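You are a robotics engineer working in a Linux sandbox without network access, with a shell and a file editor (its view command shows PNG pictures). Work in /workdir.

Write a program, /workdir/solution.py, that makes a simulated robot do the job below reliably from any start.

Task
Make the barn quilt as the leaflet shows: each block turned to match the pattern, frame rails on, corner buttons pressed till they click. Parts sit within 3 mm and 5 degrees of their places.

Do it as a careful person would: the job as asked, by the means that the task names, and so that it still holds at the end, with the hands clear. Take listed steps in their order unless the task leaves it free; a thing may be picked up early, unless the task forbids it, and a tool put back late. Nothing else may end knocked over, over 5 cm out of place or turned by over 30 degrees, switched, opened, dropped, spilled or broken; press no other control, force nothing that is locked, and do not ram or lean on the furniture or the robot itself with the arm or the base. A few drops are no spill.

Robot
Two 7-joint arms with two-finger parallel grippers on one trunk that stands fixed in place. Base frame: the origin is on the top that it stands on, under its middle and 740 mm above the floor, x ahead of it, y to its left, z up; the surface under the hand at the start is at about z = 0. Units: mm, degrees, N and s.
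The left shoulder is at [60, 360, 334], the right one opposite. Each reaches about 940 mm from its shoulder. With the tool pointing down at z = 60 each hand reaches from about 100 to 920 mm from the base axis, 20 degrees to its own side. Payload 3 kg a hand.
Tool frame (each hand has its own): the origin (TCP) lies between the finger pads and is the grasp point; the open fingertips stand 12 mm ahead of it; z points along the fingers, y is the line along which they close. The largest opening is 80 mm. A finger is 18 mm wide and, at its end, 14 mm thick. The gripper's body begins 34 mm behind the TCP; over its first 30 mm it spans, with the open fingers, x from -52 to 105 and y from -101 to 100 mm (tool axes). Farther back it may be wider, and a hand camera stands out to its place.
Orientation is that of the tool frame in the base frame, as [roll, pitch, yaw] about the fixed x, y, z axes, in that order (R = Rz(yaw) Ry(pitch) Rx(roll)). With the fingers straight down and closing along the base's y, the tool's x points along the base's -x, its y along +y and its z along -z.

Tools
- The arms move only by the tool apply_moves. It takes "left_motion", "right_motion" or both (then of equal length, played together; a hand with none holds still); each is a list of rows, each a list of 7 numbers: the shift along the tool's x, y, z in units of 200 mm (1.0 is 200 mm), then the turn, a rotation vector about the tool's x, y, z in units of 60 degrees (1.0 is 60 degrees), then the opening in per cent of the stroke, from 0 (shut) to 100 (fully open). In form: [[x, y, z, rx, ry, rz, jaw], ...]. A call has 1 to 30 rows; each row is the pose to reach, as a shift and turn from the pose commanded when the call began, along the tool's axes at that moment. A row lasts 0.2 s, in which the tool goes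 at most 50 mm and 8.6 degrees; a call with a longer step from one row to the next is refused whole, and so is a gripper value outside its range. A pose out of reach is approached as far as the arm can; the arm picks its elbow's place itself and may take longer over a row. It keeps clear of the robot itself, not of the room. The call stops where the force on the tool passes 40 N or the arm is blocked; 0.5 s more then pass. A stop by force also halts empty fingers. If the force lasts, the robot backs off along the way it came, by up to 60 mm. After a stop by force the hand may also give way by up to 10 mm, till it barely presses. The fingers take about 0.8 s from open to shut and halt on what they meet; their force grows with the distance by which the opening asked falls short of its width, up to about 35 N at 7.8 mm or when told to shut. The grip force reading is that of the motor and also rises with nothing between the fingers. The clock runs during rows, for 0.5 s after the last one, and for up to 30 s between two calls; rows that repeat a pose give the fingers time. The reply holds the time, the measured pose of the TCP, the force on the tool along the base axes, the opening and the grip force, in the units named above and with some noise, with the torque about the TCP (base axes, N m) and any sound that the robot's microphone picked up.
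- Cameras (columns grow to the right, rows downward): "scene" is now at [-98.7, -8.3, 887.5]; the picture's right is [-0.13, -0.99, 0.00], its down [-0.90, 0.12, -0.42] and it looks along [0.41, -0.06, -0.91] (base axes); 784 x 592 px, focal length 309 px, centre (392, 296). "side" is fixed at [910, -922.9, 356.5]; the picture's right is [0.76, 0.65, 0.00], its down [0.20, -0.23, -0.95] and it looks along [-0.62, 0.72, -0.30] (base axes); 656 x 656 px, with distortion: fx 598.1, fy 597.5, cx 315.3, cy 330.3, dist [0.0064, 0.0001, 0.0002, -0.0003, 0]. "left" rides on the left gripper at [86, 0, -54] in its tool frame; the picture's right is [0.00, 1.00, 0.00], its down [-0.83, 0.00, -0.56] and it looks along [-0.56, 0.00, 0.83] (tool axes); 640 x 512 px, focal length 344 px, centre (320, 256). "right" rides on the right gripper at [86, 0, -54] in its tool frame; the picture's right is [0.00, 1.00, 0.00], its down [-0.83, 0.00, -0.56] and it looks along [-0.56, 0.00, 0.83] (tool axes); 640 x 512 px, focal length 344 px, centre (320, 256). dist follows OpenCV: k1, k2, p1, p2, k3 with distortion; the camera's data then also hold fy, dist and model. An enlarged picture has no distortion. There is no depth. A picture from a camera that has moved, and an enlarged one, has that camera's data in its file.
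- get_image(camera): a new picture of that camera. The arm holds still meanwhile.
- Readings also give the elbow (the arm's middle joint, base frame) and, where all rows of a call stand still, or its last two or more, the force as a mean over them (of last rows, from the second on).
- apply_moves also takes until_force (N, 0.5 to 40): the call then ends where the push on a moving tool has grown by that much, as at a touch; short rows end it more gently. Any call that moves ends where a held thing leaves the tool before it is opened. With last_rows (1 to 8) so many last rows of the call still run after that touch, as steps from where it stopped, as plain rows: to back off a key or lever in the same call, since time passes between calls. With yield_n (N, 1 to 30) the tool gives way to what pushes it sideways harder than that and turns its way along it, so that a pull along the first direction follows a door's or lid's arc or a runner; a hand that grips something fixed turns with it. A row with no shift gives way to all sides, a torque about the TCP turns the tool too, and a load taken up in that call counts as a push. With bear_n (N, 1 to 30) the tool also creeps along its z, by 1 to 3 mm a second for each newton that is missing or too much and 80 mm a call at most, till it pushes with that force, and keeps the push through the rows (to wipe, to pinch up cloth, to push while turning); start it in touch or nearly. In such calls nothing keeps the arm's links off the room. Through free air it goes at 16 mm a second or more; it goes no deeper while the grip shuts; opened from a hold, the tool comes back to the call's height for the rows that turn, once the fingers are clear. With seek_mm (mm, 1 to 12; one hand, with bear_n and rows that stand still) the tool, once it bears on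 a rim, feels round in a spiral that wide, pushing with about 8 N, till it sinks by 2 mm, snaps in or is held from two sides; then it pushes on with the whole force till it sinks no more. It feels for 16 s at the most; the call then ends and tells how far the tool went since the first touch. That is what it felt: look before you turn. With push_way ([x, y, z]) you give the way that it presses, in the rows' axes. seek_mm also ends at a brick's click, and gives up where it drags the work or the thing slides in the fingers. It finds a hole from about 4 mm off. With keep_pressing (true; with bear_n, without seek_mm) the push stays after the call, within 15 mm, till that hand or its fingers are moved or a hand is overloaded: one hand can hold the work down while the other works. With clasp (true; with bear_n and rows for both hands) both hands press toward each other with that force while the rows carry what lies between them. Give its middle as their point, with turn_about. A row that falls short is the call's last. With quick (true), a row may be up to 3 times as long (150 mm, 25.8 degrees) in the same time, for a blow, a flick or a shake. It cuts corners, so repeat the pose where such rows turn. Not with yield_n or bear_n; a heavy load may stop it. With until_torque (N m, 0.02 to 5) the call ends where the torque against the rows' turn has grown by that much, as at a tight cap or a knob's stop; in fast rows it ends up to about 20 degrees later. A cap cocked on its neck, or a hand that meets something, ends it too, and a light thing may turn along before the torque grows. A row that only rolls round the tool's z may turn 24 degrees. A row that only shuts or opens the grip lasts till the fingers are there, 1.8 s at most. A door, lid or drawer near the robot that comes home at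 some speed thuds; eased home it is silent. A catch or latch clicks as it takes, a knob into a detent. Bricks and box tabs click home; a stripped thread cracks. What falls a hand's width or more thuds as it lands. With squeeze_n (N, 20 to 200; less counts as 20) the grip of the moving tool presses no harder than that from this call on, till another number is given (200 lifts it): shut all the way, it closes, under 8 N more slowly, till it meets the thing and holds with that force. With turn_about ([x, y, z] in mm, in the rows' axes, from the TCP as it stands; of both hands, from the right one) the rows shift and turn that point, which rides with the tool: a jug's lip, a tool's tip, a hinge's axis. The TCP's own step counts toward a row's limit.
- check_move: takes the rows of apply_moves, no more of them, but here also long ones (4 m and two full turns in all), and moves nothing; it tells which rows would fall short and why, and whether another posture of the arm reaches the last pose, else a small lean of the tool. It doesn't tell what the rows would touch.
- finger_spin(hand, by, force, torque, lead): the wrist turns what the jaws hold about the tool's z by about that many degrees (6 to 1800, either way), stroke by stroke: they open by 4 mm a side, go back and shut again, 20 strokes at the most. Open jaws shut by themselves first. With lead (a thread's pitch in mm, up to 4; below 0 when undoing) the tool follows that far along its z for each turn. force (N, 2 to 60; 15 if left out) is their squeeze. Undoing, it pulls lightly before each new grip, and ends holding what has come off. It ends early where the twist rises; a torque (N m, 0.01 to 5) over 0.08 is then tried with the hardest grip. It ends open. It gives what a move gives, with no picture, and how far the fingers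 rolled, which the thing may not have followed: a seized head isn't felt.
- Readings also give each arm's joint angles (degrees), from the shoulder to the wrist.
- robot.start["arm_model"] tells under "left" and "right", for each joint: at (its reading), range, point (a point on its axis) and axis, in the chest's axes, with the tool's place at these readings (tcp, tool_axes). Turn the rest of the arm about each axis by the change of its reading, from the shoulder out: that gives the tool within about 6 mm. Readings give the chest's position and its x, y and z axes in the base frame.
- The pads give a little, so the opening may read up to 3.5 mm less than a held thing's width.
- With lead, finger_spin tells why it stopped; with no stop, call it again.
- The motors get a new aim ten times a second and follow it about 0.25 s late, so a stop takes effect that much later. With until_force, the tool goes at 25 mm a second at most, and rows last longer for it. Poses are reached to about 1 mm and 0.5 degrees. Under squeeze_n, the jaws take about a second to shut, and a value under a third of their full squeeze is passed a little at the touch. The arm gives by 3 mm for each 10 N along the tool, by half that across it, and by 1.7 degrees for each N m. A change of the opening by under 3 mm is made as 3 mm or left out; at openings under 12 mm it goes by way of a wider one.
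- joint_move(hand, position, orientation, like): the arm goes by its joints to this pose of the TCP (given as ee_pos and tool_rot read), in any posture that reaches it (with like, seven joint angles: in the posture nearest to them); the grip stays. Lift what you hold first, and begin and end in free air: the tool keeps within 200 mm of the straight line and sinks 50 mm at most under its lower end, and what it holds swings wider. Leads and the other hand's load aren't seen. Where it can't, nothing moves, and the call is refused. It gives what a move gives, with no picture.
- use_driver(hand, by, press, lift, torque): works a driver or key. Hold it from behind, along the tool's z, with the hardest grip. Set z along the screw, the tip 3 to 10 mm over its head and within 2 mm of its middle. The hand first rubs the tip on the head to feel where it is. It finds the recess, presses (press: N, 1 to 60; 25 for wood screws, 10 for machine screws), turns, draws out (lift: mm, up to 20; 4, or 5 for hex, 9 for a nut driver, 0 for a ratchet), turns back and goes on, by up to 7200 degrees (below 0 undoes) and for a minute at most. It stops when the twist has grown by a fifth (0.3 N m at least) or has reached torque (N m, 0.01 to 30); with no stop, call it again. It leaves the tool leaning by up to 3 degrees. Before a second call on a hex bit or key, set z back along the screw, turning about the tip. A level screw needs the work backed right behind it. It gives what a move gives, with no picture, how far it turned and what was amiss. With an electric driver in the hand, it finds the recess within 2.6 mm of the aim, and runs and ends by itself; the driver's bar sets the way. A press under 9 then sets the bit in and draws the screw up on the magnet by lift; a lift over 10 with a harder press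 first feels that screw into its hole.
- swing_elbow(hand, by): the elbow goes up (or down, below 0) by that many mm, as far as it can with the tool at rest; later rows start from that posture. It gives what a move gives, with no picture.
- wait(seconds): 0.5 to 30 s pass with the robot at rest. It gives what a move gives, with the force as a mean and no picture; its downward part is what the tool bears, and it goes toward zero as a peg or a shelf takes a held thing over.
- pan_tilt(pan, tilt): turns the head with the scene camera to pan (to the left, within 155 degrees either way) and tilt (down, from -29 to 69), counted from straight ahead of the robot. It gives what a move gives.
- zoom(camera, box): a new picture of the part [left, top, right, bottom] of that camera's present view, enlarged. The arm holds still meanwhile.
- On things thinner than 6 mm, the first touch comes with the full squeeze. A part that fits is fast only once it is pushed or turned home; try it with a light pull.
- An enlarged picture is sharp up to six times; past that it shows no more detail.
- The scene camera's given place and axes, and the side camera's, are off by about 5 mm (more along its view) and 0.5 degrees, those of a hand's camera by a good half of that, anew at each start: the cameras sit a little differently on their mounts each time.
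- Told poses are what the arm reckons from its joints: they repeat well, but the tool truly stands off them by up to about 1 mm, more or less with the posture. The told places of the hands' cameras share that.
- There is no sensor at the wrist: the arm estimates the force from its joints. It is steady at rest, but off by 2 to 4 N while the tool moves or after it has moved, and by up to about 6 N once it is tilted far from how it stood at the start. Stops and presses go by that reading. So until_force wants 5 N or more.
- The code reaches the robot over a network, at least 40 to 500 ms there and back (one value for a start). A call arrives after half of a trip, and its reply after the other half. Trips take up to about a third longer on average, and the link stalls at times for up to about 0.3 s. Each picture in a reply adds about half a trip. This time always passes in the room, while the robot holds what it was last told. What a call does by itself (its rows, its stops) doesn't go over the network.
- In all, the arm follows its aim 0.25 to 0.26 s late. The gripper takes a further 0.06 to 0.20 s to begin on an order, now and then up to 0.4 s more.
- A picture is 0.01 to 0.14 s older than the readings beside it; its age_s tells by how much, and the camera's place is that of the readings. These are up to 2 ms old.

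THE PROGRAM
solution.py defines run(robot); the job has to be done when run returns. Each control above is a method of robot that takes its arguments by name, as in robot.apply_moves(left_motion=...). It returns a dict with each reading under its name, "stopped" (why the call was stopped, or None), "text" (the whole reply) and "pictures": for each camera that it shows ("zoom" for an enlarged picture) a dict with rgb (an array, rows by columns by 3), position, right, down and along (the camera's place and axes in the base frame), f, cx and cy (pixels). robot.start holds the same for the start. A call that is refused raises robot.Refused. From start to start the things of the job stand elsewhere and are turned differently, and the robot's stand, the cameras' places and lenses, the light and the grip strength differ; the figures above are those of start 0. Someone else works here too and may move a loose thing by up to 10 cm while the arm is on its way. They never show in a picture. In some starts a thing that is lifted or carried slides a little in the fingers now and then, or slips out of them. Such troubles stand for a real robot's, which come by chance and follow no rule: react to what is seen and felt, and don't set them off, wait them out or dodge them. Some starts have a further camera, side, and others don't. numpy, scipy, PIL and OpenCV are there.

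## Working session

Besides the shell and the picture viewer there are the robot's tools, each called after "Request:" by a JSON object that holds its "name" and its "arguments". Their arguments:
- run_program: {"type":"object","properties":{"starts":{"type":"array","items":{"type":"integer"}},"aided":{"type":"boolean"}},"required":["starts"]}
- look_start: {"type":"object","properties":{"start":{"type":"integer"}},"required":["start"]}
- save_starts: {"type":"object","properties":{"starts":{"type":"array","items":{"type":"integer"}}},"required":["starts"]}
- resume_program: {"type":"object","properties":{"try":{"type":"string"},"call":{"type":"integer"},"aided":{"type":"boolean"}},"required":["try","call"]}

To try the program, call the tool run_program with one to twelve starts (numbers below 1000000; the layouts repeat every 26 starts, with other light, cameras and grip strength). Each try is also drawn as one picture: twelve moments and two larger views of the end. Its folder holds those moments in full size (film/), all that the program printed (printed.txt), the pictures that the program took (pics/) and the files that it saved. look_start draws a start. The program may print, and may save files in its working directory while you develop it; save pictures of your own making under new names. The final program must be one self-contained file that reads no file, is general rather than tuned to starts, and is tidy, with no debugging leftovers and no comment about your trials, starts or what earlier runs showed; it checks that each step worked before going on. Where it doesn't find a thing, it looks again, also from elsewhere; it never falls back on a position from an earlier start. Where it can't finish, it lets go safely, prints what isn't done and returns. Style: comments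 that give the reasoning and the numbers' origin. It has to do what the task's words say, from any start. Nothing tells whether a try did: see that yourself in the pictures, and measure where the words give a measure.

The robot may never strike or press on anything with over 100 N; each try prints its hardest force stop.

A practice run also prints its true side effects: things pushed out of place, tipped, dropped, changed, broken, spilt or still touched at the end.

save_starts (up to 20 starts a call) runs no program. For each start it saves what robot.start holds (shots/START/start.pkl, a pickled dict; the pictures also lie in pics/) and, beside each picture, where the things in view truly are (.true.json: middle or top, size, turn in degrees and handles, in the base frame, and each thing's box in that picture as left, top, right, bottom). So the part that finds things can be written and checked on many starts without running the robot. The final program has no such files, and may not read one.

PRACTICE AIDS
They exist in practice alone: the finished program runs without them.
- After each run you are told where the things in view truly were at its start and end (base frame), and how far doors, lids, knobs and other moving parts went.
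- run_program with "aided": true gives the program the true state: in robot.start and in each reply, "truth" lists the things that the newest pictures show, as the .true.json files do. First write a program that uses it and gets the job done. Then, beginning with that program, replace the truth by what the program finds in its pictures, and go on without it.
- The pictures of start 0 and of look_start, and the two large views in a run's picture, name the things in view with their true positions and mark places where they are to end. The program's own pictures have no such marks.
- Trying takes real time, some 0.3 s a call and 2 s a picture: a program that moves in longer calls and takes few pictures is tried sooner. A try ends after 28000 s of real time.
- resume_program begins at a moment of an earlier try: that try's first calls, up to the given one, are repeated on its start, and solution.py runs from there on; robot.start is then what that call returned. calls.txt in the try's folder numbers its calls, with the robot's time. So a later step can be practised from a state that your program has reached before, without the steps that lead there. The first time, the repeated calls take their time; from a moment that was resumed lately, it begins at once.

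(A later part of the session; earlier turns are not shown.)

```bash
cd /workdir; cat src/e_room.py src/f_plan.py
```

```text
# ---------------------------------------------------------------------------------- the room

# The leaflet is an A3 sheet leaning back at 62 degrees on a foot; its frame has the origin in
# the middle of the lower edge and x toward the wall.
LEAFLET_HALF, LEAFLET_BACK, LEAFLET_TOP, LEAFLET_FOOT = 210.0, 140.0, 270.0, 195.0
SLOPE = np.array([LEAFLET_BACK, 0, LEAFLET_TOP])
LEAFLET_SOLID = np.vstack([lattice([0], np.linspace(-LEAFLET_HALF, LEAFLET_HALF, 9), [0]) + share * edge
                           for share in np.linspace(0, 1, 7) for edge in (SLOPE, np.array([LEAFLET_FOOT, 0, 0]))])
# The head's mast as the cameras show it: a round foot, a plate across it and a leaning pole.
MAST_FOOT_RADIUS, MAST_FOOT_TOP = 50.0, 42.0
PLATE_MIDDLE, PLATE_HALF = np.array([-14.0, 0, 92]), np.array([86.0, 28, 10])
POLE_FOOT, POLE_AXIS, POLE_RADIUS = np.array([11.0, 0, 0]), np.array([-0.158, 0, 0.987]), 18.0
# The robot keeps its hands out of a cylinder of this radius and height round each arm's base.
BASE_RADIUS, BASE_TOP = 112.0, 158.0
BASE_PLATE_RADIUS = 102.0      # the white plate under each arm


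def outside(*distances):
    """The distance from a solid, given those from its faces, which stand square to each other."""
    return np.sqrt(sum(np.maximum(d, 0) ** 2 for d in distances)) + np.minimum(np.max(distances, 0), 0)


def ball_gaps(points, centres, radii):
    """How far each point is from the nearest of the balls."""
    squares = (points ** 2).sum(-1)[..., None] - 2 * points @ np.swapaxes(centres, -1, -2) + (centres ** 2).sum(-1)[..., None, :]
    return (np.sqrt(np.maximum(squares, 0)) - radii).min(-1)


def hide_robot(view, postures, own=None):
    """Hide the mast and the arms; of the hand that carries the camera only the fingers show."""
    view.hide(circle(MAST_FOOT_RADIUS + 5, 0, MAST_FOOT_TOP + 5))
    view.hide(circle(40, MAST_FOOT_TOP, 105))
    view.hide(PLATE_MIDDLE + lattice(*[(-1, 1)] * 3) * (PLATE_HALF + 5))
    pole = POLE_FOOT + np.arange(100, 790, 25)[:, None] * POLE_AXIS
    view.hide((pole[:, None] + circle(POLE_RADIUS + 5, 0, sides=8)).reshape(-1, 3))
    for hand, q in postures.items():
        view.hide(circle(BASE_PLATE_RADIUS, 0, 15) + [*SHOULDERS[hand], 0])
        frames = link_frames(hand, q)
        shown = BALL_LINK < (5 if hand == own else 9)
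        view.hide_balls(ball_centres(frames)[shown], BALL_RADIUS[shown] + 6)
        if hand != own:
            view.hide(apply(frames[8], finger_points(STROKE + 10)))


def hide_fingers(view, opening):
    """Hide the camera's own fingers, with 1.5 mm to spare and more while its mount is in doubt."""
    spare = 1.5 if view.camera.calibrated else 6.0
    tool = view.told @ inverse(CAMERA)
    pad = lattice((-FINGER_HALF - spare, FINGER_HALF + spare), (-spare - 1.5, FINGER_THICK + spare), (FINGERTIP + spare, -10))
    root = np.r_[pad[pad[:, 2] < 0] * [1, 1, 0.3], lattice((-11 - spare, 13 + spare), (5 - spare, 40 + spare), (-30, -45))]
    for side, piece in itertools.product((1, -1), (pad, root)):
        view.hide(apply(tool, (piece + [0, opening / 2, 0]) * [1, side, 1]))


class Room:
    """The things that stay: the table, the wall behind it, the leaflet and other clutter."""

    def __init__(self, view):
        self.eye = view.T[:3, 3]
        self.table, self.half = self.find_table(view)
        self.leaflet = self.find_leaflet(view)
        self.clutter = np.zeros((0, 3))

    def find_clutter(self, view):
        """With the kit hidden in the view: what covers the table both at its surface and 50 mm
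        up is some tall thing.  It is kept as the middles of a layer of balls."""
        nodes, tall = grid_over(self.area(25), 8.0)
        for z in (0, 50):
            other = ~np.isin(view.labels_at(nodes + [0, 0, z]), (TABLE, UNSEEN))
            tall &= cv2.blur(np.float32(other), (5, 5)) > 0.55
        self.clutter = nodes[::3, ::3][opened(tall, 4)[::3, ::3] > 0] + [0, 0, 70]

    def area(self, margin=0.0):
        return apply(self.table, box_corners(*(self.half - margin), 0))[:, :2]

    @staticmethod
    def find_table(view):
        """The rectangle round the table's colour that lies along most of its visible border.
        Its x axis points across it, to the wall."""
        nodes, _ = grid_over(np.array([(-700, -1100), (1200, 1000)]), 6.0)
        labels = view.labels_at(nodes)
        _, patches, sizes, _ = cv2.connectedComponentsWithStats(opened(labels == TABLE, 5))
        table = (patches > 0) & (sizes[patches, cv2.CC_STAT_AREA] > 300)
        if table.sum() < 5000:
            raise Setback("the table is not to be seen")
        rim = table & (cv2.erode(np.uint8(table), np.ones((3, 3))) == 0)
        true_edge = cv2.dilate(np.uint8((labels != TABLE) & (labels != UNSEEN)), np.ones((3, 3)))[rim] > 0
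        yaws = np.arange(-45, 45, 0.5)
        turned = apply(turn(2, -yaws), nodes[rim])[..., :2]
        low, high = turned.min(1, keepdims=True), turned.max(1, keepdims=True)
        k = np.exp(-np.minimum(turned - low, high - turned).min(2) / 8)[:, true_edge].sum(1).argmax()
        middle, half = (low + high)[k, 0] / 2, (high - low)[k, 0] / 2
        T = turn(2, yaws[k]) @ shift(*middle)
        return (T, half) if half[0] < half[1] else (T @ turn(2, -np.copysign(90, yaws[k])), half[::-1])

    def find_leaflet(self, view):
        """The sheet's white border with table beside it and below it; it stands near the wall."""
        across = np.linspace(-1, 1, 15)[:, None] * [0, LEAFLET_HALF - 7, 0]
        sides = np.vstack([share * SLOPE + [[0, -1, 0], [0, 1, 0]] * np.array(LEAFLET_HALF) for share in np.linspace(0.05, 0.5, 8)])
        border = np.r_[across + 0.035 * SLOPE, sides * [1, 0.97, 1]]
        beside = np.r_[across - [9, 0, 0], sides * [1, 1.04, 1]]
        table = np.r_[votes(len(border), white=1.0, table=-1.0), votes(len(beside), white=-0.5, table=1.0)]
        wall = self.half[0]
        centres = apply(self.table, lattice(np.arange(wall - 380, wall - 120, 9), np.arange(-350, 350, 12), [0]))
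        yaws = yaw_of(self.table) + np.arange(-24, 25, 3.0)
        for _ in range(2):      # a coarse and a fine search; the fine one takes the middle of the best
            scores, best = best_turns(view, np.r_[border, beside], table, centres, yaws)
            top = scores >= scores.max() - 0.01
            found = flat(*centres[top, :2].mean(0), best[top].mean())
            centres = apply(found, lattice(np.arange(-12, 13, 2), np.arange(-21, 22, 3), [0]))
            yaws = yaw_of(found) + np.arange(-3, 3.1, 0.5)
        if scores.max() < 0.3:
            raise Setback("the leaflet is not to be seen")
        return found

    def clearance(self, points):
        """How far points are from these things and the mast, beyond a margin for each of them
        that covers the doubt of its place."""
        x, y, z = np.moveaxis(points, -1, 0)
        wall = self.half[0] - (points - self.table[:3, 3]) @ self.table[:3, 0] - 30
        u, v, _ = np.moveaxis((points - self.leaflet[:3, 3]) @ self.leaflet[:3, :3], -1, 0)
        front = np.maximum((z * LEAFLET_BACK - u * LEAFLET_TOP) / np.linalg.norm(SLOPE), z - LEAFLET_TOP)
        leaflet = outside(front, np.abs(v) - LEAFLET_HALF) - 15
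        foot = outside(np.hypot(x, y) - MAST_FOOT_RADIUS, z - MAST_FOOT_TOP) - 3
        plate = outside(*np.moveaxis(np.abs(points - PLATE_MIDDLE) - PLATE_HALF, -1, 0)) - 4
        pole = np.hypot(y, (points - POLE_FOOT) @ np.cross(POLE_AXIS, [0, 1, 0])) - POLE_RADIUS - 16
        gaps = [wall, leaflet, foot, plate, pole]
        if len(self.clutter):
            gaps.append(ball_gaps(points, self.clutter, 60.0))
        return np.min(gaps, 0)


# ------------------------------------------------------------------------------------ motion

HOVER = 30.0          # this far above a grasp the fingertips clear even an upright button
FREE_AIR = 55.0       # moves by the joints keep the whole hand above this height
MOVING, WRIST = BALL_LINK >= 2, BALL_LINK >= 6
SHOULDER, LIMB = (BALL_LINK >= 1) & (BALL_LINK <= 3), (BALL_LINK >= 3) & (BALL_LINK <= 7)
BASE_CENTRES = np.vstack([BALL_CENTRE[BALL_LINK == 0] + [*at, 0] for at in SHOULDERS.values()])
BASE_RADII = np.tile(BALL_RADIUS[BALL_LINK == 0], 2)
# The robot's own check lets the hand camera come 14 mm nearer to a base than its ball would.
KEPT_OFF = (BALL_RADIUS - 14 * (np.arange(len(BALL_RADIUS)) == CAMERA_BALL))[WRIST]
AJAR = 30.0           # the opening of an empty hand on its way
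EMPTY_HAND, EMPTY_FINGERS = hand_points(AJAR), finger_points(AJAR)[::4]
JOINT_EFFORT = np.array([1, 1, 1, 1, 0.6, 0.6, 0.3])


def effort(q, other):
    """How far apart postures are, in degrees; the joints of the wrist move less of the arm."""
    return np.linalg.norm((q - other) * JOINT_EFFORT, axis=-1)


class Ground:
    """The heights of what lies on the table, on a 1 mm grid; each thing is grown by 2 mm."""
    CORNER, SIZE = np.array([-800, -1200]), np.array([2100, 2400])

    def __init__(self, solids):
        self.heights, self.top = np.zeros(self.SIZE, np.uint8), 0
        for points in sorted(solids, key=lambda points: points[:, 2].max()):
            hull = cv2.convexHull(self.cells(points)[:, ::-1].copy())
            self.top = int(round(points[:, 2].max()))
            cv2.fillConvexPoly(self.heights, hull, self.top)
            cv2.polylines(self.heights, [hull], True, self.top, 3)

    def cells(self, points):
        return np.clip(np.rint(points[..., :2] - self.CORNER), 0, self.SIZE - 1).astype(np.int32)

    def over(self, points):
        i, j = np.moveaxis(self.cells(points), -1, 0)
        return points[..., 2] - self.heights[i, j]

    def headroom(self, T, points):
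        """How far the lowest of the points stays above the ground, at each of the poses T."""
        return self.over(apply(T, points)).min(-1)


class Motion:
    """Where one arm can go while the other stands in a given posture.  A load is a set of points
    in the tool frame: the fingers and what they hold."""

    def __init__(self, hand, room, other_posture, refused):
        self.hand, self.room, self.refused = hand, room, refused
        frames = link_frames(OTHER[hand], other_posture)
        self.other = np.r_[ball_centres(frames), [frames[8, :3, 3]]], np.r_[BALL_RADIUS, 50]

    def gaps(self, q, load):
        """What is left of each margin in postures q; the margins cover the model's errors."""
        frames = link_frames(self.hand, q)
        balls, tool = ball_centres(frames), frames[..., 8, :, :]
        moving, wrist, load = balls[..., MOVING, :], balls[..., WRIST, :], apply(tool, load)
        gaps = [np.minimum(self.room.clearance(moving), ball_gaps(moving, *self.other) - 18) - BALL_RADIUS[MOVING],
                ball_gaps(wrist, balls[..., SHOULDER, :], BALL_RADIUS[SHOULDER]) - BALL_RADIUS[WRIST] - 12,
                balls[..., LIMB, 2] - BALL_RADIUS[LIMB] - 45,
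                np.minimum(self.room.clearance(load), ball_gaps(load, BASE_CENTRES, BASE_RADII) - 3)]
        for at in SHOULDERS.values():
            gaps.append(outside(np.linalg.norm(wrist[..., :2] - at, axis=-1) - BASE_RADIUS, wrist[..., 2] - BASE_TOP) - KEPT_OFF)
        gaps += [pose_distance(tool, T)[..., None] - 20 for T in self.refused]
        return np.concatenate(gaps, -1)

    def settle(self, guesses, goals, load):
        """The postures that guesses lead to at goal poses, and their awkwardness, which grows
        near a margin or a joint's stop and with a twisted forearm, where the robot's control
        parts from this model; it is infinite where the pose can't be taken."""
        q, arrived = reach(self.hand, guesses, goals, 25)
        clearance, slack = self.gaps(q, load).min(-1), np.minimum(q - LOWEST, HIGHEST - q).min(1)
        cost = np.maximum(15 - clearance, 0) / 5 + np.maximum(6 - slack, 0) / 2 + np.maximum(np.abs(q[:, 4]) - 75, 0) / 15
        return q, np.where(arrived & (clearance > 0), cost, np.inf)

    def solve(self, goals, load):
        """The same without guesses; the elbow is swung aside only where that helps much."""
        postures, costs = np.zeros((len(goals), 7)), np.full(len(goals), np.inf)
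        for swing in (0, 45, -45):
            todo = np.flatnonzero(costs > 3)
            if len(todo):
                q, cost = self.settle(first_guess(self.hand, goals[todo], swing), goals[todo], load)
                better = cost + abs(swing) / 30 < costs[todo]
                postures[todo[better]], costs[todo[better]] = q[better], cost[better] + abs(swing) / 30
        return postures, costs

    def descend(self, guesses, ends, load):
        """Settle at the height of a carry over each end pose, then down at it."""
        above, high_cost = self.settle(guesses, shift(z=30) @ ends, load)
        q, cost = self.settle(above, ends, load)
        return q, np.maximum(cost, high_cost)

    def follow(self, q, paths, load):
        """The first of these paths of poses that the arm can follow from posture q, and its
        posture at the end; or None.  Where it starts inside a margin, it may go no deeper; a
        joint that starts at its stop may use what was to spare there."""
        least = np.minimum(self.gaps(q, load) - 2, 0)
        lowest, highest = LOWEST - 2.5 * (q < LOWEST + 1), HIGHEST + 2.5 * (q > HIGHEST - 1)
        length = max(map(len, paths))
        poses = np.array([path + path[-1:] * (length - len(path)) for path in paths])
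        alive, postures = np.arange(len(paths)), np.tile(q, (len(paths), 1))
        for k in range(length):
            moved, arrived = reach(self.hand, postures, poses[alive, k], 6, lowest, highest)
            good = arrived & (np.abs(moved - postures).max(1) < 25) & (self.gaps(moved, load) > least).all(1)
            alive, postures = alive[good], moved[good]
            if not len(alive):
                return None
        return paths[alive[0]], postures[0]

    def polar(self, T):
        x, y = np.moveaxis(T[..., :2, 3] - SHOULDERS[self.hand], -1, 0)
        return np.hypot(x, y), np.degrees(np.arctan2(y, x))

    def way_out(self, q, T, load, lift=HOVER):
        """From a pose near the table straight up by lift, then into free air, slanting off where
        the way up is barred."""
        outward, hover = turn(2, self.polar(T)[1])[:3, :3], shift(z=lift) @ T
        ends = [(0, 0, 70), (50, 0, 50), (100, 0, 35), (-70, 0, 35), (0, 70, 35), (0, -70, 35)]
        return self.follow(q, [along(T, [hover, shift(*outward @ end) @ hover]) for end in ends], load)

    def swung(self, q, A, B):
        """Postures q at poses A, turned by the first and last joints to face poses B.  The last
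        joint's range is under a full turn, which decides the way round."""
        q, sweep = q.copy(), self.polar(B)[1] - self.polar(A)[1]
        q[..., 0] += sweep
        q[..., 6] = wrap(q[..., 6] + sweep - heading(B) + heading(A))
        return q

    def arc(self, A, toward, spin):
        """From pose A round the arm's axis to above another pose; the wrist turns by spin."""
        (r0, a0), (r1, a1) = self.polar(A), self.polar(toward)
        count = int(max(np.hypot(r1 - r0, np.radians(a1 - a0) * max(r0, r1)) / 38, abs(a1 - a0 + spin) / 7.5)) + 1
        share = np.arange(1, count + 1) / count
        poses = turn(2, share * (a1 - a0 + spin)) @ pose((0, 0, A[2, 3]), A[:3, :3])
        azimuth = turn(2, a0 + share * (a1 - a0))
        poses[:, :2, 3] = SHOULDERS[self.hand] + (r0 + share * (r1 - r0))[:, None] * azimuth[:, :2, 0]
        return list(poses)

    def carry(self, q, start, A, B, end, load):
        """Up from start to A, level to B and down to end: directly, or else with the turn of the
        wrist made at some point in the open.  Gives what follow gives."""
        spin = q[6] - self.swung(q, A, B)[6]
        middle = (A[:3, 3] + B[:3, 3]) / 2
        vias = [shift(*middle + offset) for offset in lattice(*[(0, 130, -130, 260, -260)] * 2, [0])]
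        vias = sorted((V for V in vias if 260 < self.polar(V)[0] < 680), key=lambda V: gap(A, V) + gap(V, B))
        detours = []
        for via in vias[:10]:
            way = self.arc(A, via, 0)
            way += self.arc(way[-1], via, spin)
            detours.append(way + self.arc(way[-1], B, 0))
        for ways in ([self.arc(A, B, spin)], detours):
            found = ways and self.follow(q, [between(start, A) + way + along(way[-1], [B, end]) for way in ways], load)
            if found:
                return found
        return None

    def in_free_air(self, q):
        """The gaps of postures for a move by the joints with an empty hand."""
        lowest = apply(tool_at(self.hand, q), EMPTY_HAND)[..., 2].min(-1, keepdims=True)
        return np.concatenate([self.gaps(q, EMPTY_FINGERS), lowest - FREE_AIR], -1)

    def passable(self, A, B, least):
        """Which of the straight moves of the joints from postures A to B keep the least gaps."""
        clear = np.ones(len(A), bool)
        for stride in (20, 3):      # degrees; the coarse pass sorts out most at little cost
            if clear.any():
                start, step = A[clear, None], (B - A)[clear, None]
                shares = np.linspace(0, 1, 3 + int((np.abs(step) * JOINT_EFFORT).max() / stride))
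                clear[clear] = (self.in_free_air(start + shares[:, None] * step) > least).all((1, 2))
        return clear

    def stops_between(self, start, goal):
        """Free postures that mix the joints of two others; most have the arm pulled in or up."""
        stops = start + RANDOM.uniform(-0.1, 1.1, (600, 7)) * (goal - start)
        stops[:, :2] += RANDOM.normal((0, -10), (25, 12), (600, 2))
        stops[150:, [1, 3]] = RANDOM.uniform((-70, -165), (25, -25), (450, 2))
        stops[150:, [2, 4]] *= RANDOM.uniform(0, 1, (450, 1))
        stops[150:, 5] = np.maximum(stops[150:, 1] - stops[150:, 3], 50)
        stops = np.clip(stops, LOWEST, HIGHEST)
        return RANDOM.permutation(stops[self.in_free_air(stops).min(1) > 12])[:200]

    def route(self, start, goal):
        """Postures that lead from start to goal by straight moves of the joints, or None.
        Trees of such moves grow from both ends over a set of stops until they share one."""
        least = np.minimum(self.in_free_air(np.array([start, goal])).min(0) - 2, 0)
        if self.passable(start[None], goal[None], least)[0]:
            return [goal]
        nodes = np.r_[[start, goal], self.stops_between(start, goal)]
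        untried = [effort(nodes[:, None], nodes) for _ in range(2)]
        trees = [{0: [0]}, {1: [1]}]      # each stop of a tree with the way to it
        for _ in range(8):
            for tree, efforts in zip(trees, untried):
                inner, outer = np.array(list(tree)), np.setdiff1d(range(len(nodes)), list(tree))
                nearest = inner[efforts[np.ix_(outer, inner)].argmin(1)]
                efforts[outer, nearest] = np.inf
                clear = self.passable(nodes[nearest], nodes[outer], least)
                tree.update({k: tree[j] + [k] for j, k in zip(nearest[clear], outer[clear])})
            ways = [nodes[trees[0][k] + trees[1][k][-2::-1]] for k in trees[0].keys() & trees[1].keys()]
            if ways:
                return list(min(ways, key=lambda way: (effort(way[:-1], way[1:]) + 40).sum())[1:])
        return None

    def viewpoints(self, target, distance, tilts=(10, 30)):
        """Postures that show a point a little above the middle of the picture, where the fingers
        don't cover it, with the yaw of each; the least awkward and the first tilt come first."""
        poses = np.array([tool_pose((0, 0, 0), yaw, tilt) for tilt in tilts for yaw in range(0, 360, 20)])
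        poses[:, :3, 3] = target - apply(poses @ CAMERA, distance * np.array([[0, -0.1, 1]]))[:, 0]
        postures, costs = self.solve(poses, EMPTY_FINGERS)
        costs += np.arange(len(poses)) // 18 / 2
        costs[apply(poses, EMPTY_HAND)[..., 2].min(1) < FREE_AIR + 15] = np.inf
        return [(postures[k], heading(poses[k])) for k in np.argsort(costs, kind="stable") if costs[k] < np.inf]


# ------------------------------------------------------------------------------------ grasps

def grasp_pose(x, y, tip_height, yaw, tilt):
    """The tool over a point with the lowest corner of its fingers at a given height."""
    drop = FINGERTIP * np.cos(np.radians(tilt)) + FINGER_HALF * abs(np.sin(np.radians(tilt)))
    return tool_pose((x, y, tip_height + drop), yaw, tilt)


def part_grasps(part, aside):
    """Tool poses in a part's frame, each with a cost that grows with its oddness.

    On the board a finger ends up over a neighbour, so the depth of the grip is how far the part
    must drop when let go.  With 11.5 mm it is already between its neighbours, and it can still
    slide some way in the fingers.  A lying button is gripped below its widest line.
    To set a part aside, odder grasps will do."""
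    frame, half = part.stance()
    square = abs(half[0] - half[1]) < 1
    disc = square and part.kind.round
    depth = 19.0 if part.toppled() else 14.0 if disc else 11.5
    offsets = [0] if disc else [0, 0.43, -0.43] + [0.22, -0.22] * (part.kind is RAIL) + [0.72, -0.72] * aside
    tilts = {0: 0, 15: 1, -12: 2, 30: 3, **({42: 5, 52: 7, -26: 7} if aside else {})}
    for yaw, offset, tilt, shallow in itertools.product(range(0, 360, 30 if disc else 90 if square else 180), offsets, tilts, (0, 4.5)):
        x, y, _ = turn(2, yaw)[:3, 0] * offset * half[0]
        grasp = grasp_pose(x, y, 2 * half[2] - depth + shallow, yaw, tilt)
        if not (np.abs(apply(grasp, HAND_UNDERSIDE) - [0, 0, half[2]]) < half + 4).all(1).any():
            yield frame @ grasp, tilts[tilt] + 4 * abs(offset) + 1.2 * shallow


def stud_grasps():
    """The board is slid by a stud, best by the middle one; the fingertips stay 2 mm above it."""
    for x, y, yaw, tilt in itertools.product(*[(0, PITCH, -PITCH)] * 2, range(0, 360, 90), (0, 15, 30)):
        yield grasp_pose(x, y, BOARD_TOP + 2, yaw, tilt), tilt / 15 + np.hypot(x, y) / 20


def release_lift(ground, tools, width):
    """How far above these poses the hand must stop so that it can open 2 mm above the ground."""
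    return np.maximum(2 - np.minimum(*(ground.headroom(tools, hand_points(width + k)) for k in (0, 10))), 0)


class Plan:
    """How one hand takes a thing of some width and where it brings it.  grasp is the tool in the
    thing's frame, entry the posture in free air from which the hand comes down, and way the poses
    with the thing."""

    def __init__(self, hand, thing, width, grasp, opening, entry, way, goal, place=None):
        self.hand, self.thing, self.width, self.grasp, self.opening = hand, thing, width, grasp, opening
        self.entry, self.way, self.goal, self.place = entry, way, goal, place
        self.abandoned = False      # once set, one try has been made to bring the thing elsewhere


def picks(motion, ground, T, width, grasps, plays=(20, 12, 7)):
    """Those grasps of a thing at T that have room and reach: (cost, grasp, opening, posture)."""
    poses, costs = (np.array(column) for column in zip(*grasps))
    fits = np.array([ground.headroom(T @ poses, hand_points(width + play)) > 0.5 for play in plays])
    keep = np.flatnonzero(fits.any(0))
    postures, awkward = motion.solve(T @ poses[keep], finger_points(width + plays[0])[::2])
    narrow = fits.argmax(0)
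    return [(costs[k] + extra + 2 * narrow[k], poses[k], width + plays[narrow[k]], q)
            for k, q, extra in zip(keep, postures, awkward) if extra < np.inf]


def carry_way(motion, ground, q, part, width, grasp, goal):
    """The way of a part to its release over goal, and the last posture; or None.  It is carried
    just above the tallest thing on the table, so that a slip is a short fall."""
    height = max(ground.top, QUILT_TOP) + 18
    start, end = part.T @ grasp, goal @ grasp
    A, B = (shift(z=height - apply(T, part.kind.corners)[:, 2].min()) @ T @ grasp for T in (part.T, goal))
    lift = shift(z=release_lift(ground, end, width))
    load = np.r_[finger_points(width + 10)[::2], apply(inverse(grasp), part.kind.foot)]
    return motion.carry(q, start, A, lift @ B if part.toppled() else B, lift @ end, load)


def plan_transfer(motion, ground, parts, goals, aside, posture):
    """The simplest way to bring one of these like parts to one of the goals, which are
    (pose, cost, place), for an arm that now stands in a given posture; or None."""
    width, grasps = 2 * parts[0].stance()[1][1], list(part_grasps(parts[0], aside))
    fingers, tool, takes = finger_points(width + 10)[::2], tool_at(motion.hand, posture), []
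    for part in parts:
        for cost, grasp, opening, q in picks(motion, ground, part.T, width, grasps):
            there = gap(part.T @ grasp, tool) < 110 and angle_between(part.T @ grasp, tool) < 6      # no reason to leave
            takes.append((cost + effort(q, posture) / 100 - 1.5 * there, grasp, q, part, opening))
    if not takes:
        return None
    take_costs, take_grasps, take_postures = (np.array(column) for column in list(zip(*takes))[:3])
    goal_poses, goal_costs = (np.array(column) for column in list(zip(*goals))[:2])
    ends = goal_poses[None] @ take_grasps[:, None]
    lifts = np.array([release_lift(ground, row, width) for row in ends])
    ends[..., 2, 3] += lifts
    costs = take_costs[:, None] + goal_costs + lifts / (1.5 if aside else 6)
    costs[lifts > (60 if parts[0].toppled() else 0.5 if aside else 14.5)] = np.inf
    order, tries = np.argsort(costs, axis=None)[:min(6000, np.isfinite(costs).sum())], 0
    for first in range(0, len(order), 400):
        i, j = np.unravel_index(order[first:first + 400], costs.shape)
        guesses = motion.swung(take_postures[i], tool_at(motion.hand, take_postures[i]), ends[i, j])
        postures, awkward = motion.descend(np.clip(guesses, LOWEST, HIGHEST), ends[i, j], fingers)
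        total = costs[i, j] + awkward + effort(postures, take_postures[i]) / 100
        for k in np.argsort(total)[:min(12, np.isfinite(total).sum())]:
            (_, grasp, q, part, opening), (goal, _, place) = takes[i[k]], goals[j[k]]
            entry = motion.way_out(q, part.T @ grasp, finger_points(opening)[::2])
            way = entry and carry_way(motion, ground, q, part, width, grasp, goal)
            if way and motion.way_out(way[1], way[0][-1], fingers):
                return Plan(motion.hand, part, width, grasp, opening, entry[1], way[0], goal, place)
            tries += 1
        if tries > 60:
            break
    return None


def serves(motion, T, places):
    """Whether the arm has an easy grasp for each of these places of a board at T."""
    for kind in reversed(STEPS):      # the outer places are the first to be out of reach
        wanted = [place.on_board for place in places if place.kind is kind]
        easy = np.array([grasp for grasp, cost in part_grasps(Part(kind, T), False) if cost < 3.1])
        if wanted:
            ends = (shift(z=10) @ T @ np.array(wanted)[:, None] @ easy).reshape(-1, 4, 4)
            _, costs = motion.descend(first_guess(motion.hand, ends, 0), ends, finger_points(2 * kind.half[1] + 10)[::2])
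            if (costs.reshape(len(wanted), -1).min(1) > 2).any():
                return False
    return True


def plan_slide(motion, ground, board, goal):
    """How to slide the bare board to a goal by one of its studs; or None.  The studs stand 24 mm
    apart, which leaves a finger 5 mm on each side."""
    takes = picks(motion, ground, board.T, 2 * STUD_HALF, stud_grasps(), plays=(10,))
    for _, grasp, opening, q in sorted(takes, key=lambda take: take[0])[:15]:
        load = finger_points(opening)[::2]
        entry = motion.way_out(q, board.T @ grasp, load)
        way = entry and motion.follow(q, [[T @ grasp for T in between(board.T, goal, 15, 4)]], load)
        if way and motion.way_out(way[1], way[0][-1], load):
            return Plan(motion.hand, board, 2 * STUD_HALF, grasp, opening, entry[1], way[0], goal)
    return None
```

```bash
cd /workdir; cat src/g_rig.py src/h_map.py
```

```text
# --------------------------------------------------------------------------------- the robot

ROW_UNITS = np.repeat([200.0, np.radians(60)], 3)
# A move by the joints has to stay near the straight line, so long ones are cut into such pieces.
JOINT_STRIDE = np.array([65, 45, 65, 55, 110, 110, 330])


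class Rig:
    """The robot's controls and its latest readings, in the terms of this program."""

    def __init__(self, robot):
        self.robot, self.reading = robot, robot.start
        self.cameras = {name: Camera() for name in ("scene", "left", "right")}
        self.openings = {hand: self.width(hand) for hand in SHOULDERS}
        self.refused = {hand: [] for hand in SHOULDERS}      # poses that the robot would not take

    def posture(self, hand):
        return np.array(self.reading[hand + "_joint angles"]) * SIGNS[hand] + ZEROS[hand]

    def tool(self, hand):
        angles = self.reading[hand + "_tool_rot"]
        return pose(self.reading[hand + "_ee_pos"], Rotation.from_euler("xyz", angles, degrees=True).as_matrix())

    def width(self, hand):
        return self.reading[hand + "_width"]

    def call(self, control, **arguments):
        try:
            self.reading = control(**arguments)
        except self.robot.Refused as refusal:
            raise Setback(f"the robot refused: {refusal}") from None

    def rows(self, hand, poses):
        back, jaw = inverse(self.tool(hand)), float(np.clip(100 * self.openings[hand] / STROKE, 0, 100))
        return {hand + "_motion": [(step_of(back @ T) / ROW_UNITS).tolist() + [jaw] for T in poses]}

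    def move(self, hand, waypoints, opening=None, stride=40.0):
        """Straight through the waypoints, in calls that turn the hand by less than half a turn."""
        if opening is not None:
            self.openings[hand] = opening
        while len(waypoints):
            poses = along(self.tool(hand), waypoints, stride)
            poses, waypoints = poses[:22], poses[22:]
            self.call(self.robot.apply_moves, **self.rows(hand, poses))
            self.check_slip()
            tool = self.tool(hand)
            if self.reading["stopped"] or np.linalg.norm(tool[:3, 3] - poses[-1][:3, 3]) > 6 or angle_between(tool, poses[-1]) > 4:
                self.refused[hand].append(min(poses, key=lambda T: pose_distance(T, tool)))
                raise Setback(f"the {hand} hand fell short of its aim: {self.reading['stopped'] or 'out of reach'}")

    def check_slip(self):
        if "left the tool" in (self.reading["stopped"] or ""):
            raise Setback("a part has slipped out of the fingers")

    def feel(self, hand, goal, force, stride):
        """Go to a goal unless the push grows by so much on the way; tells whether it did.  The
        arm stops 0.25 s late and gives 3 mm for 10 N, so a touch overshoots by 4 N a mm of stride."""
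        poses = between(self.tool(hand), goal, stride)
        for first in range(0, len(poses), 30):
            self.call(self.robot.apply_moves, **self.rows(hand, poses[first:first + 30]), until_force=force)
            self.check_slip()
            if self.reading["stopped"]:
                return True
        return False

    def seek(self, hand):
        """Bear straight down with 8 N and feel in a spiral of 5 mm for a way to sink."""
        tool = self.tool(hand)
        self.call(self.robot.apply_moves, **self.rows(hand, [tool] * 3), bear_n=8, seek_mm=5, push_way=(-tool[2, :3]).tolist())

    def heard_click(self):
        return bool(re.search("heard:.*(snap|click)", self.reading["text"]))

    def jaws(self, hand, opening):
        self.openings[hand] = opening
        self.call(self.robot.apply_moves, **self.rows(hand, [self.tool(hand)]))
        return self.width(hand)

    def confirm(self, hand, poses):
        """Have the robot's own control try a way in thought; it knows its limits best."""
        poses = poses[:2] + poses[2:-1][::1 + len(poses) // 27] + poses[-1:]
        short = re.search(r"fall short: rows? (\d+)", self.robot.check_move(**self.rows(hand, poses))["text"])
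        if short:
            self.refused[hand].append(poses[min(int(short[1]), len(poses)) - 1])
            raise Setback(f"the {hand} arm can't go the planned way")

    def swing(self, hand, route):
        """Move by the joints through the postures of a route."""
        for goal in route:
            start = self.posture(hand)
            pieces = int((np.abs(goal - start) / JOINT_STRIDE).max()) + 1
            for k in range(pieces):
                self.joint_move(hand, start + (goal - start) * (k + 1) / pieces)

    def joint_move(self, hand, q, halvings=2):
        T = tool_at(hand, q)
        try:
            self.call(self.robot.joint_move, hand=hand, position=T[:3, 3].tolist(), like=((q - ZEROS[hand]) * SIGNS[hand]).tolist(),
                      orientation=Rotation.from_matrix(T[:3, :3]).as_euler("xyz", degrees=True).tolist())
        except Setback:
            if not halvings:
                self.refused[hand].append(T)
                raise
            self.joint_move(hand, (self.posture(hand) + q) / 2, halvings - 1)
            self.joint_move(hand, q, halvings - 1)
        if self.reading["stopped"] or apart(hand, self.posture(hand), q) > 80:
            self.refused[hand].append(self.tool(hand) if self.reading["stopped"] else T)
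            raise Setback(f"the {hand} arm did not come to its posture")

    def view(self, picture, name):
        view = View(picture, self.cameras[name])
        hide_robot(view, {hand: self.posture(hand) for hand in SHOULDERS}, name)
        if name in SHOULDERS:
            hide_fingers(view, self.width(name))
        return view

    def look(self, name):
        """A picture from rest: an arm creeps on by half a millimetre after its move has ended."""
        self.call(self.robot.wait, seconds=0.5)
        return self.view(self.robot.get_image(camera=name)["pictures"][name], name)

    def zoom(self, whole, point, radius):
        """The part of the head camera's view that shows the table within radius of a point."""
        local = whole.local(point)
        size = np.array(whole.labels.shape[::-1])
        half = np.minimum(radius * whole.focal / local[2] * size / size[1], size / 2)
        middle = np.clip(whole.pixels(local), half, size - half)
        box = [int(value) for value in np.r_[middle - half, middle + half]]
        return self.view(self.robot.zoom(camera="scene", box=box)["pictures"]["zoom"], "scene")


# ----------------------------------------------------------------------------------- the map

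SIGHT = 330.0      # a hand camera is trusted this far over the table
CLOSE_UP = 0.8     # mm to a pixel: from 275 mm or less, a part is measured well enough to grip it


def colour_share(view, kind, T, colours):
    """The share of a part's visible top that shows these colours; NaN if little of it is in view."""
    labels = view.labels_at(apply(T, kind.top))
    seen = labels != UNSEEN
    return (labels == colours)[seen].mean() if seen.mean() > 0.3 else np.nan


class Map:
    """What is known of the table: the board, the loose parts and where it was seen to be bare."""

    def __init__(self, room):
        self.room, self.board, self.parts = room, Board(np.eye(4)), []
        self.nodes, self.inside = grid_over(room.area(20), 10.0)
        self.surface = np.full(self.inside.shape, UNSEEN)
        self.stale = False      # set when the map has proved wrong

    def board_solids(self):
        return [apply(self.board.T, solid) for solid in self.board.solids()]

    def ground(self, without=()):
        return Ground(self.board_solids() + [part.corners() for part in self.parts if part not in without])

    def strays(self):
        return [part for part in self.parts if part.astray()]

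    def loose(self, kind):
        """The parts of a kind that lie flat on the table with nothing on them."""
        return [part for part in self.parts if part.kind is kind and not any(part.meets(stray) for stray in self.strays())]

    def lacks(self, kind):
        return sum(part.kind is kind for part in self.parts) < len(self.board.open_places(kind))

    def area_near(self, point, radius):
        size, area = cv2.intersectConvexConvex(footprint(self.room.area(15)), footprint(circle(radius, 0) + point))
        return area[:, 0].astype(float) if size > 1000 else self.room.area(15)

    def hide_fixtures(self, view):
        view.hide(apply(self.room.leaflet, LEAFLET_SOLID))

    def survey(self, views):
        """Make the map anew from the head's whole view and enlarged pieces of it.  The pose of
        the board is kept if they agree with it, since a hand camera measures it better."""
        board, room = self.board, self.room
        fits = [find_board(view, board, room.area(90)) for view in views]
        best = max(filter(None, fits), key=lambda fit: fit.count * fit.share, default=None)
        if best and gap(best.T, board.T) > 4:
            board.T = levelled(best.T)
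        elif not best and (not board.seated() or (views[0].labels_at(apply(board.T, BOARD_FACE)) == TABLE).sum() > 8):
            raise Setback("the board is not to be seen")
        self.parts, room.clutter = self.strays(), room.clutter[:0]
        for view in views[1:]:
            self.observe(view, 1500)
        room.find_clutter(views[0].without(self.board_solids() + [part.corners() for part in self.parts if not part.kind.round]))
        self.parts = [part for part in self.parts if room.clearance(part.T[None, :3, 3])[0] > -15]
        self.stale = False

    def track_board(self, view):
        """Measure the board anew if the view shows it.  Gives the fit, with its height, or None."""
        board = self.board
        labels = view.labels_at(apply(board.T, BOARD_FACE))
        if (labels != UNSEEN).sum() < 8 or gap(view.T, board.T) > SIGHT:
            return None
        fit = Fit([view], board.T, board.pieces(view), doubt([4, 4, 1], [0.2, 0.2, 2]))
        if fit.visible < 30 and (labels == TABLE).sum() < 4:
            return None
        if fit.share < 0.5 or (view.labels_at(apply(fit.T, BOARD_FACE)) == TABLE).sum() > 2:
            fit = find_board(view, board, self.area_near(board.T[:3, 3], 160))
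            if not fit or fit.share < 0.5:
                if (labels == TABLE).sum() > 3:
                    self.stale = True
                    raise Setback("the board is not where it was")
                return None
        if fit.spread[:2].max() > 1.5:
            return None
        board.T = levelled(fit.T)
        return fit

    def observe(self, view, radius):
        """Enter the loose parts that a view shows within radius of the camera, and forget those
        in whose place it shows the table.  Gives the parts that it showed."""
        near = self.inside & (np.linalg.norm(self.nodes[..., :2] - view.T[:2, 3], axis=-1) < radius)
        labels = view.labels_at(self.nodes)
        self.surface = np.where(near & (labels != UNSEEN), labels, self.surface)
        self.parts = [part for part in self.parts if not colour_share(view, part.kind, part.T, TABLE) > 0.6]
        area, shown = self.area_near(view.T[:3, 3], radius), []
        rest = view.without(self.board_solids() + [stray.corners() for stray in self.strays()])
        for kind in STEPS:
            if kind is BUTTON:      # the white patches of the blocks must not pass for buttons
                rest = rest.without([part.corners() for part in self.parts if part.kind.patch is not None])
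            for T in find_parts(rest, kind, area):
                part = Part(kind, T, np.linalg.norm(T[:3, 3] - view.T[:3, 3]) / view.focal)
                if not any(part.meets(other) for other in shown) and self.room.clearance(T[None, :3, 3])[0] > -15:
                    shown.append(self.enter(part))
        return shown

    def enter(self, part):
        """A part that is found again keeps its identity, and the sharper of two like measures."""
        met = [other for other in self.parts if part.meets(other) and not other.astray()]
        same = next((other for other in met if other.kind is part.kind and gap(other.T, part.T) < 30), None)
        self.parts = [other for other in self.parts if other is same or other not in met]
        if same is None:
            self.parts.append(part)
            return part
        if part.blur < 1.3 * same.blur or gap(part.T, same.T) > 6 * part.blur:
            same.T, same.blur = part.kind.nearest_turn(part.T, same.T), part.blur
        return same

    def free_spots(self, part, hand, shunned):
        """Goals for setting a part aside: bare table, clear of everything by a finger's room,
        where the arm that builds (hand) has easy reach; those near the part come first."""
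        bare = np.uint8(self.inside & (self.surface == TABLE))
        for points in [apply(self.board.T, SLAB), *shunned] + [other.corners() for other in self.parts]:
            cv2.fillConvexPoly(bare, np.int32(np.rint((footprint(points) - self.nodes[0, 0, :2]) / 10)), 0)
        elbow_room = 10 * cv2.distanceTransform(np.pad(bare, 1), cv2.DIST_L2, 5)[1:-1, 1:-1]
        spots = self.nodes[elbow_room > np.hypot(*part.kind.half) + 35]
        radius = np.linalg.norm(spots[:, :2] - SHOULDERS[hand], axis=1)
        spots = spots[(radius > 310) & (radius < 660) & (self.room.clearance(spots + [0, 0, 100]) > 125)]
        chosen = []
        for spot in spots[np.argsort(np.linalg.norm(spots - part.T[:3, 3], axis=1))]:
            if len(chosen) < 12 and all(np.linalg.norm(spot - other) > 55 for other in chosen):
                chosen.append(spot)
        return [(flat(*spot[:2], yaw_of(part.T) + spin) @ rest, gap(shift(*spot), part.T) / 100 + abs(spin) / 60 + cost, None)
                for spot in chosen for spin in (0, 50, -50, 100, -100, 150, -150) for rest, cost in part.rests()]

    def news(self, view, kind):
        return with_news(view, kind, self.parts + self.board.seated())

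    def add_found(self, part):
        if not part.astray():
            part.T = levelled(part.T)
        self.parts.append(part)

    def odd_spots(self, views, kind):
        """Where views from the head show the colours of a kind that no known part accounts for."""
        nodes, inside = grid_over(self.room.area(10), 4.0)
        nodes = nodes + [0, 0, 15]
        odd = np.any([self.news(view, kind).labels_at(nodes) >= NEW for view in views], 0)
        _, patches, sizes, _ = cv2.connectedComponentsWithStats(opened(odd & inside & (self.room.clearance(nodes) > -15), 3))
        return [nodes[patches == k].mean(0) for k in 1 + np.argsort(-sizes[1:, cv2.CC_STAT_AREA])]

    def blind_spot(self, near):
        """The middle of a patch of table, big enough for a part, that no picture has shown; or None."""
        blind = self.inside & (self.surface == UNSEEN) & (self.room.clearance(self.nodes + [0, 0, 15]) > 0)
        blind &= ball_gaps(self.nodes, BASE_CENTRES, BASE_RADII) > 10
        spots = self.nodes[opened(blind, 3) > 0]
        return spots[np.linalg.norm(spots - near, axis=1).argmin()] if len(spots) else None

    def give_up_on(self, spot):
        self.surface[(np.linalg.norm(self.nodes - spot, axis=-1) < 60) & (self.surface == UNSEEN)] = WOOD
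```

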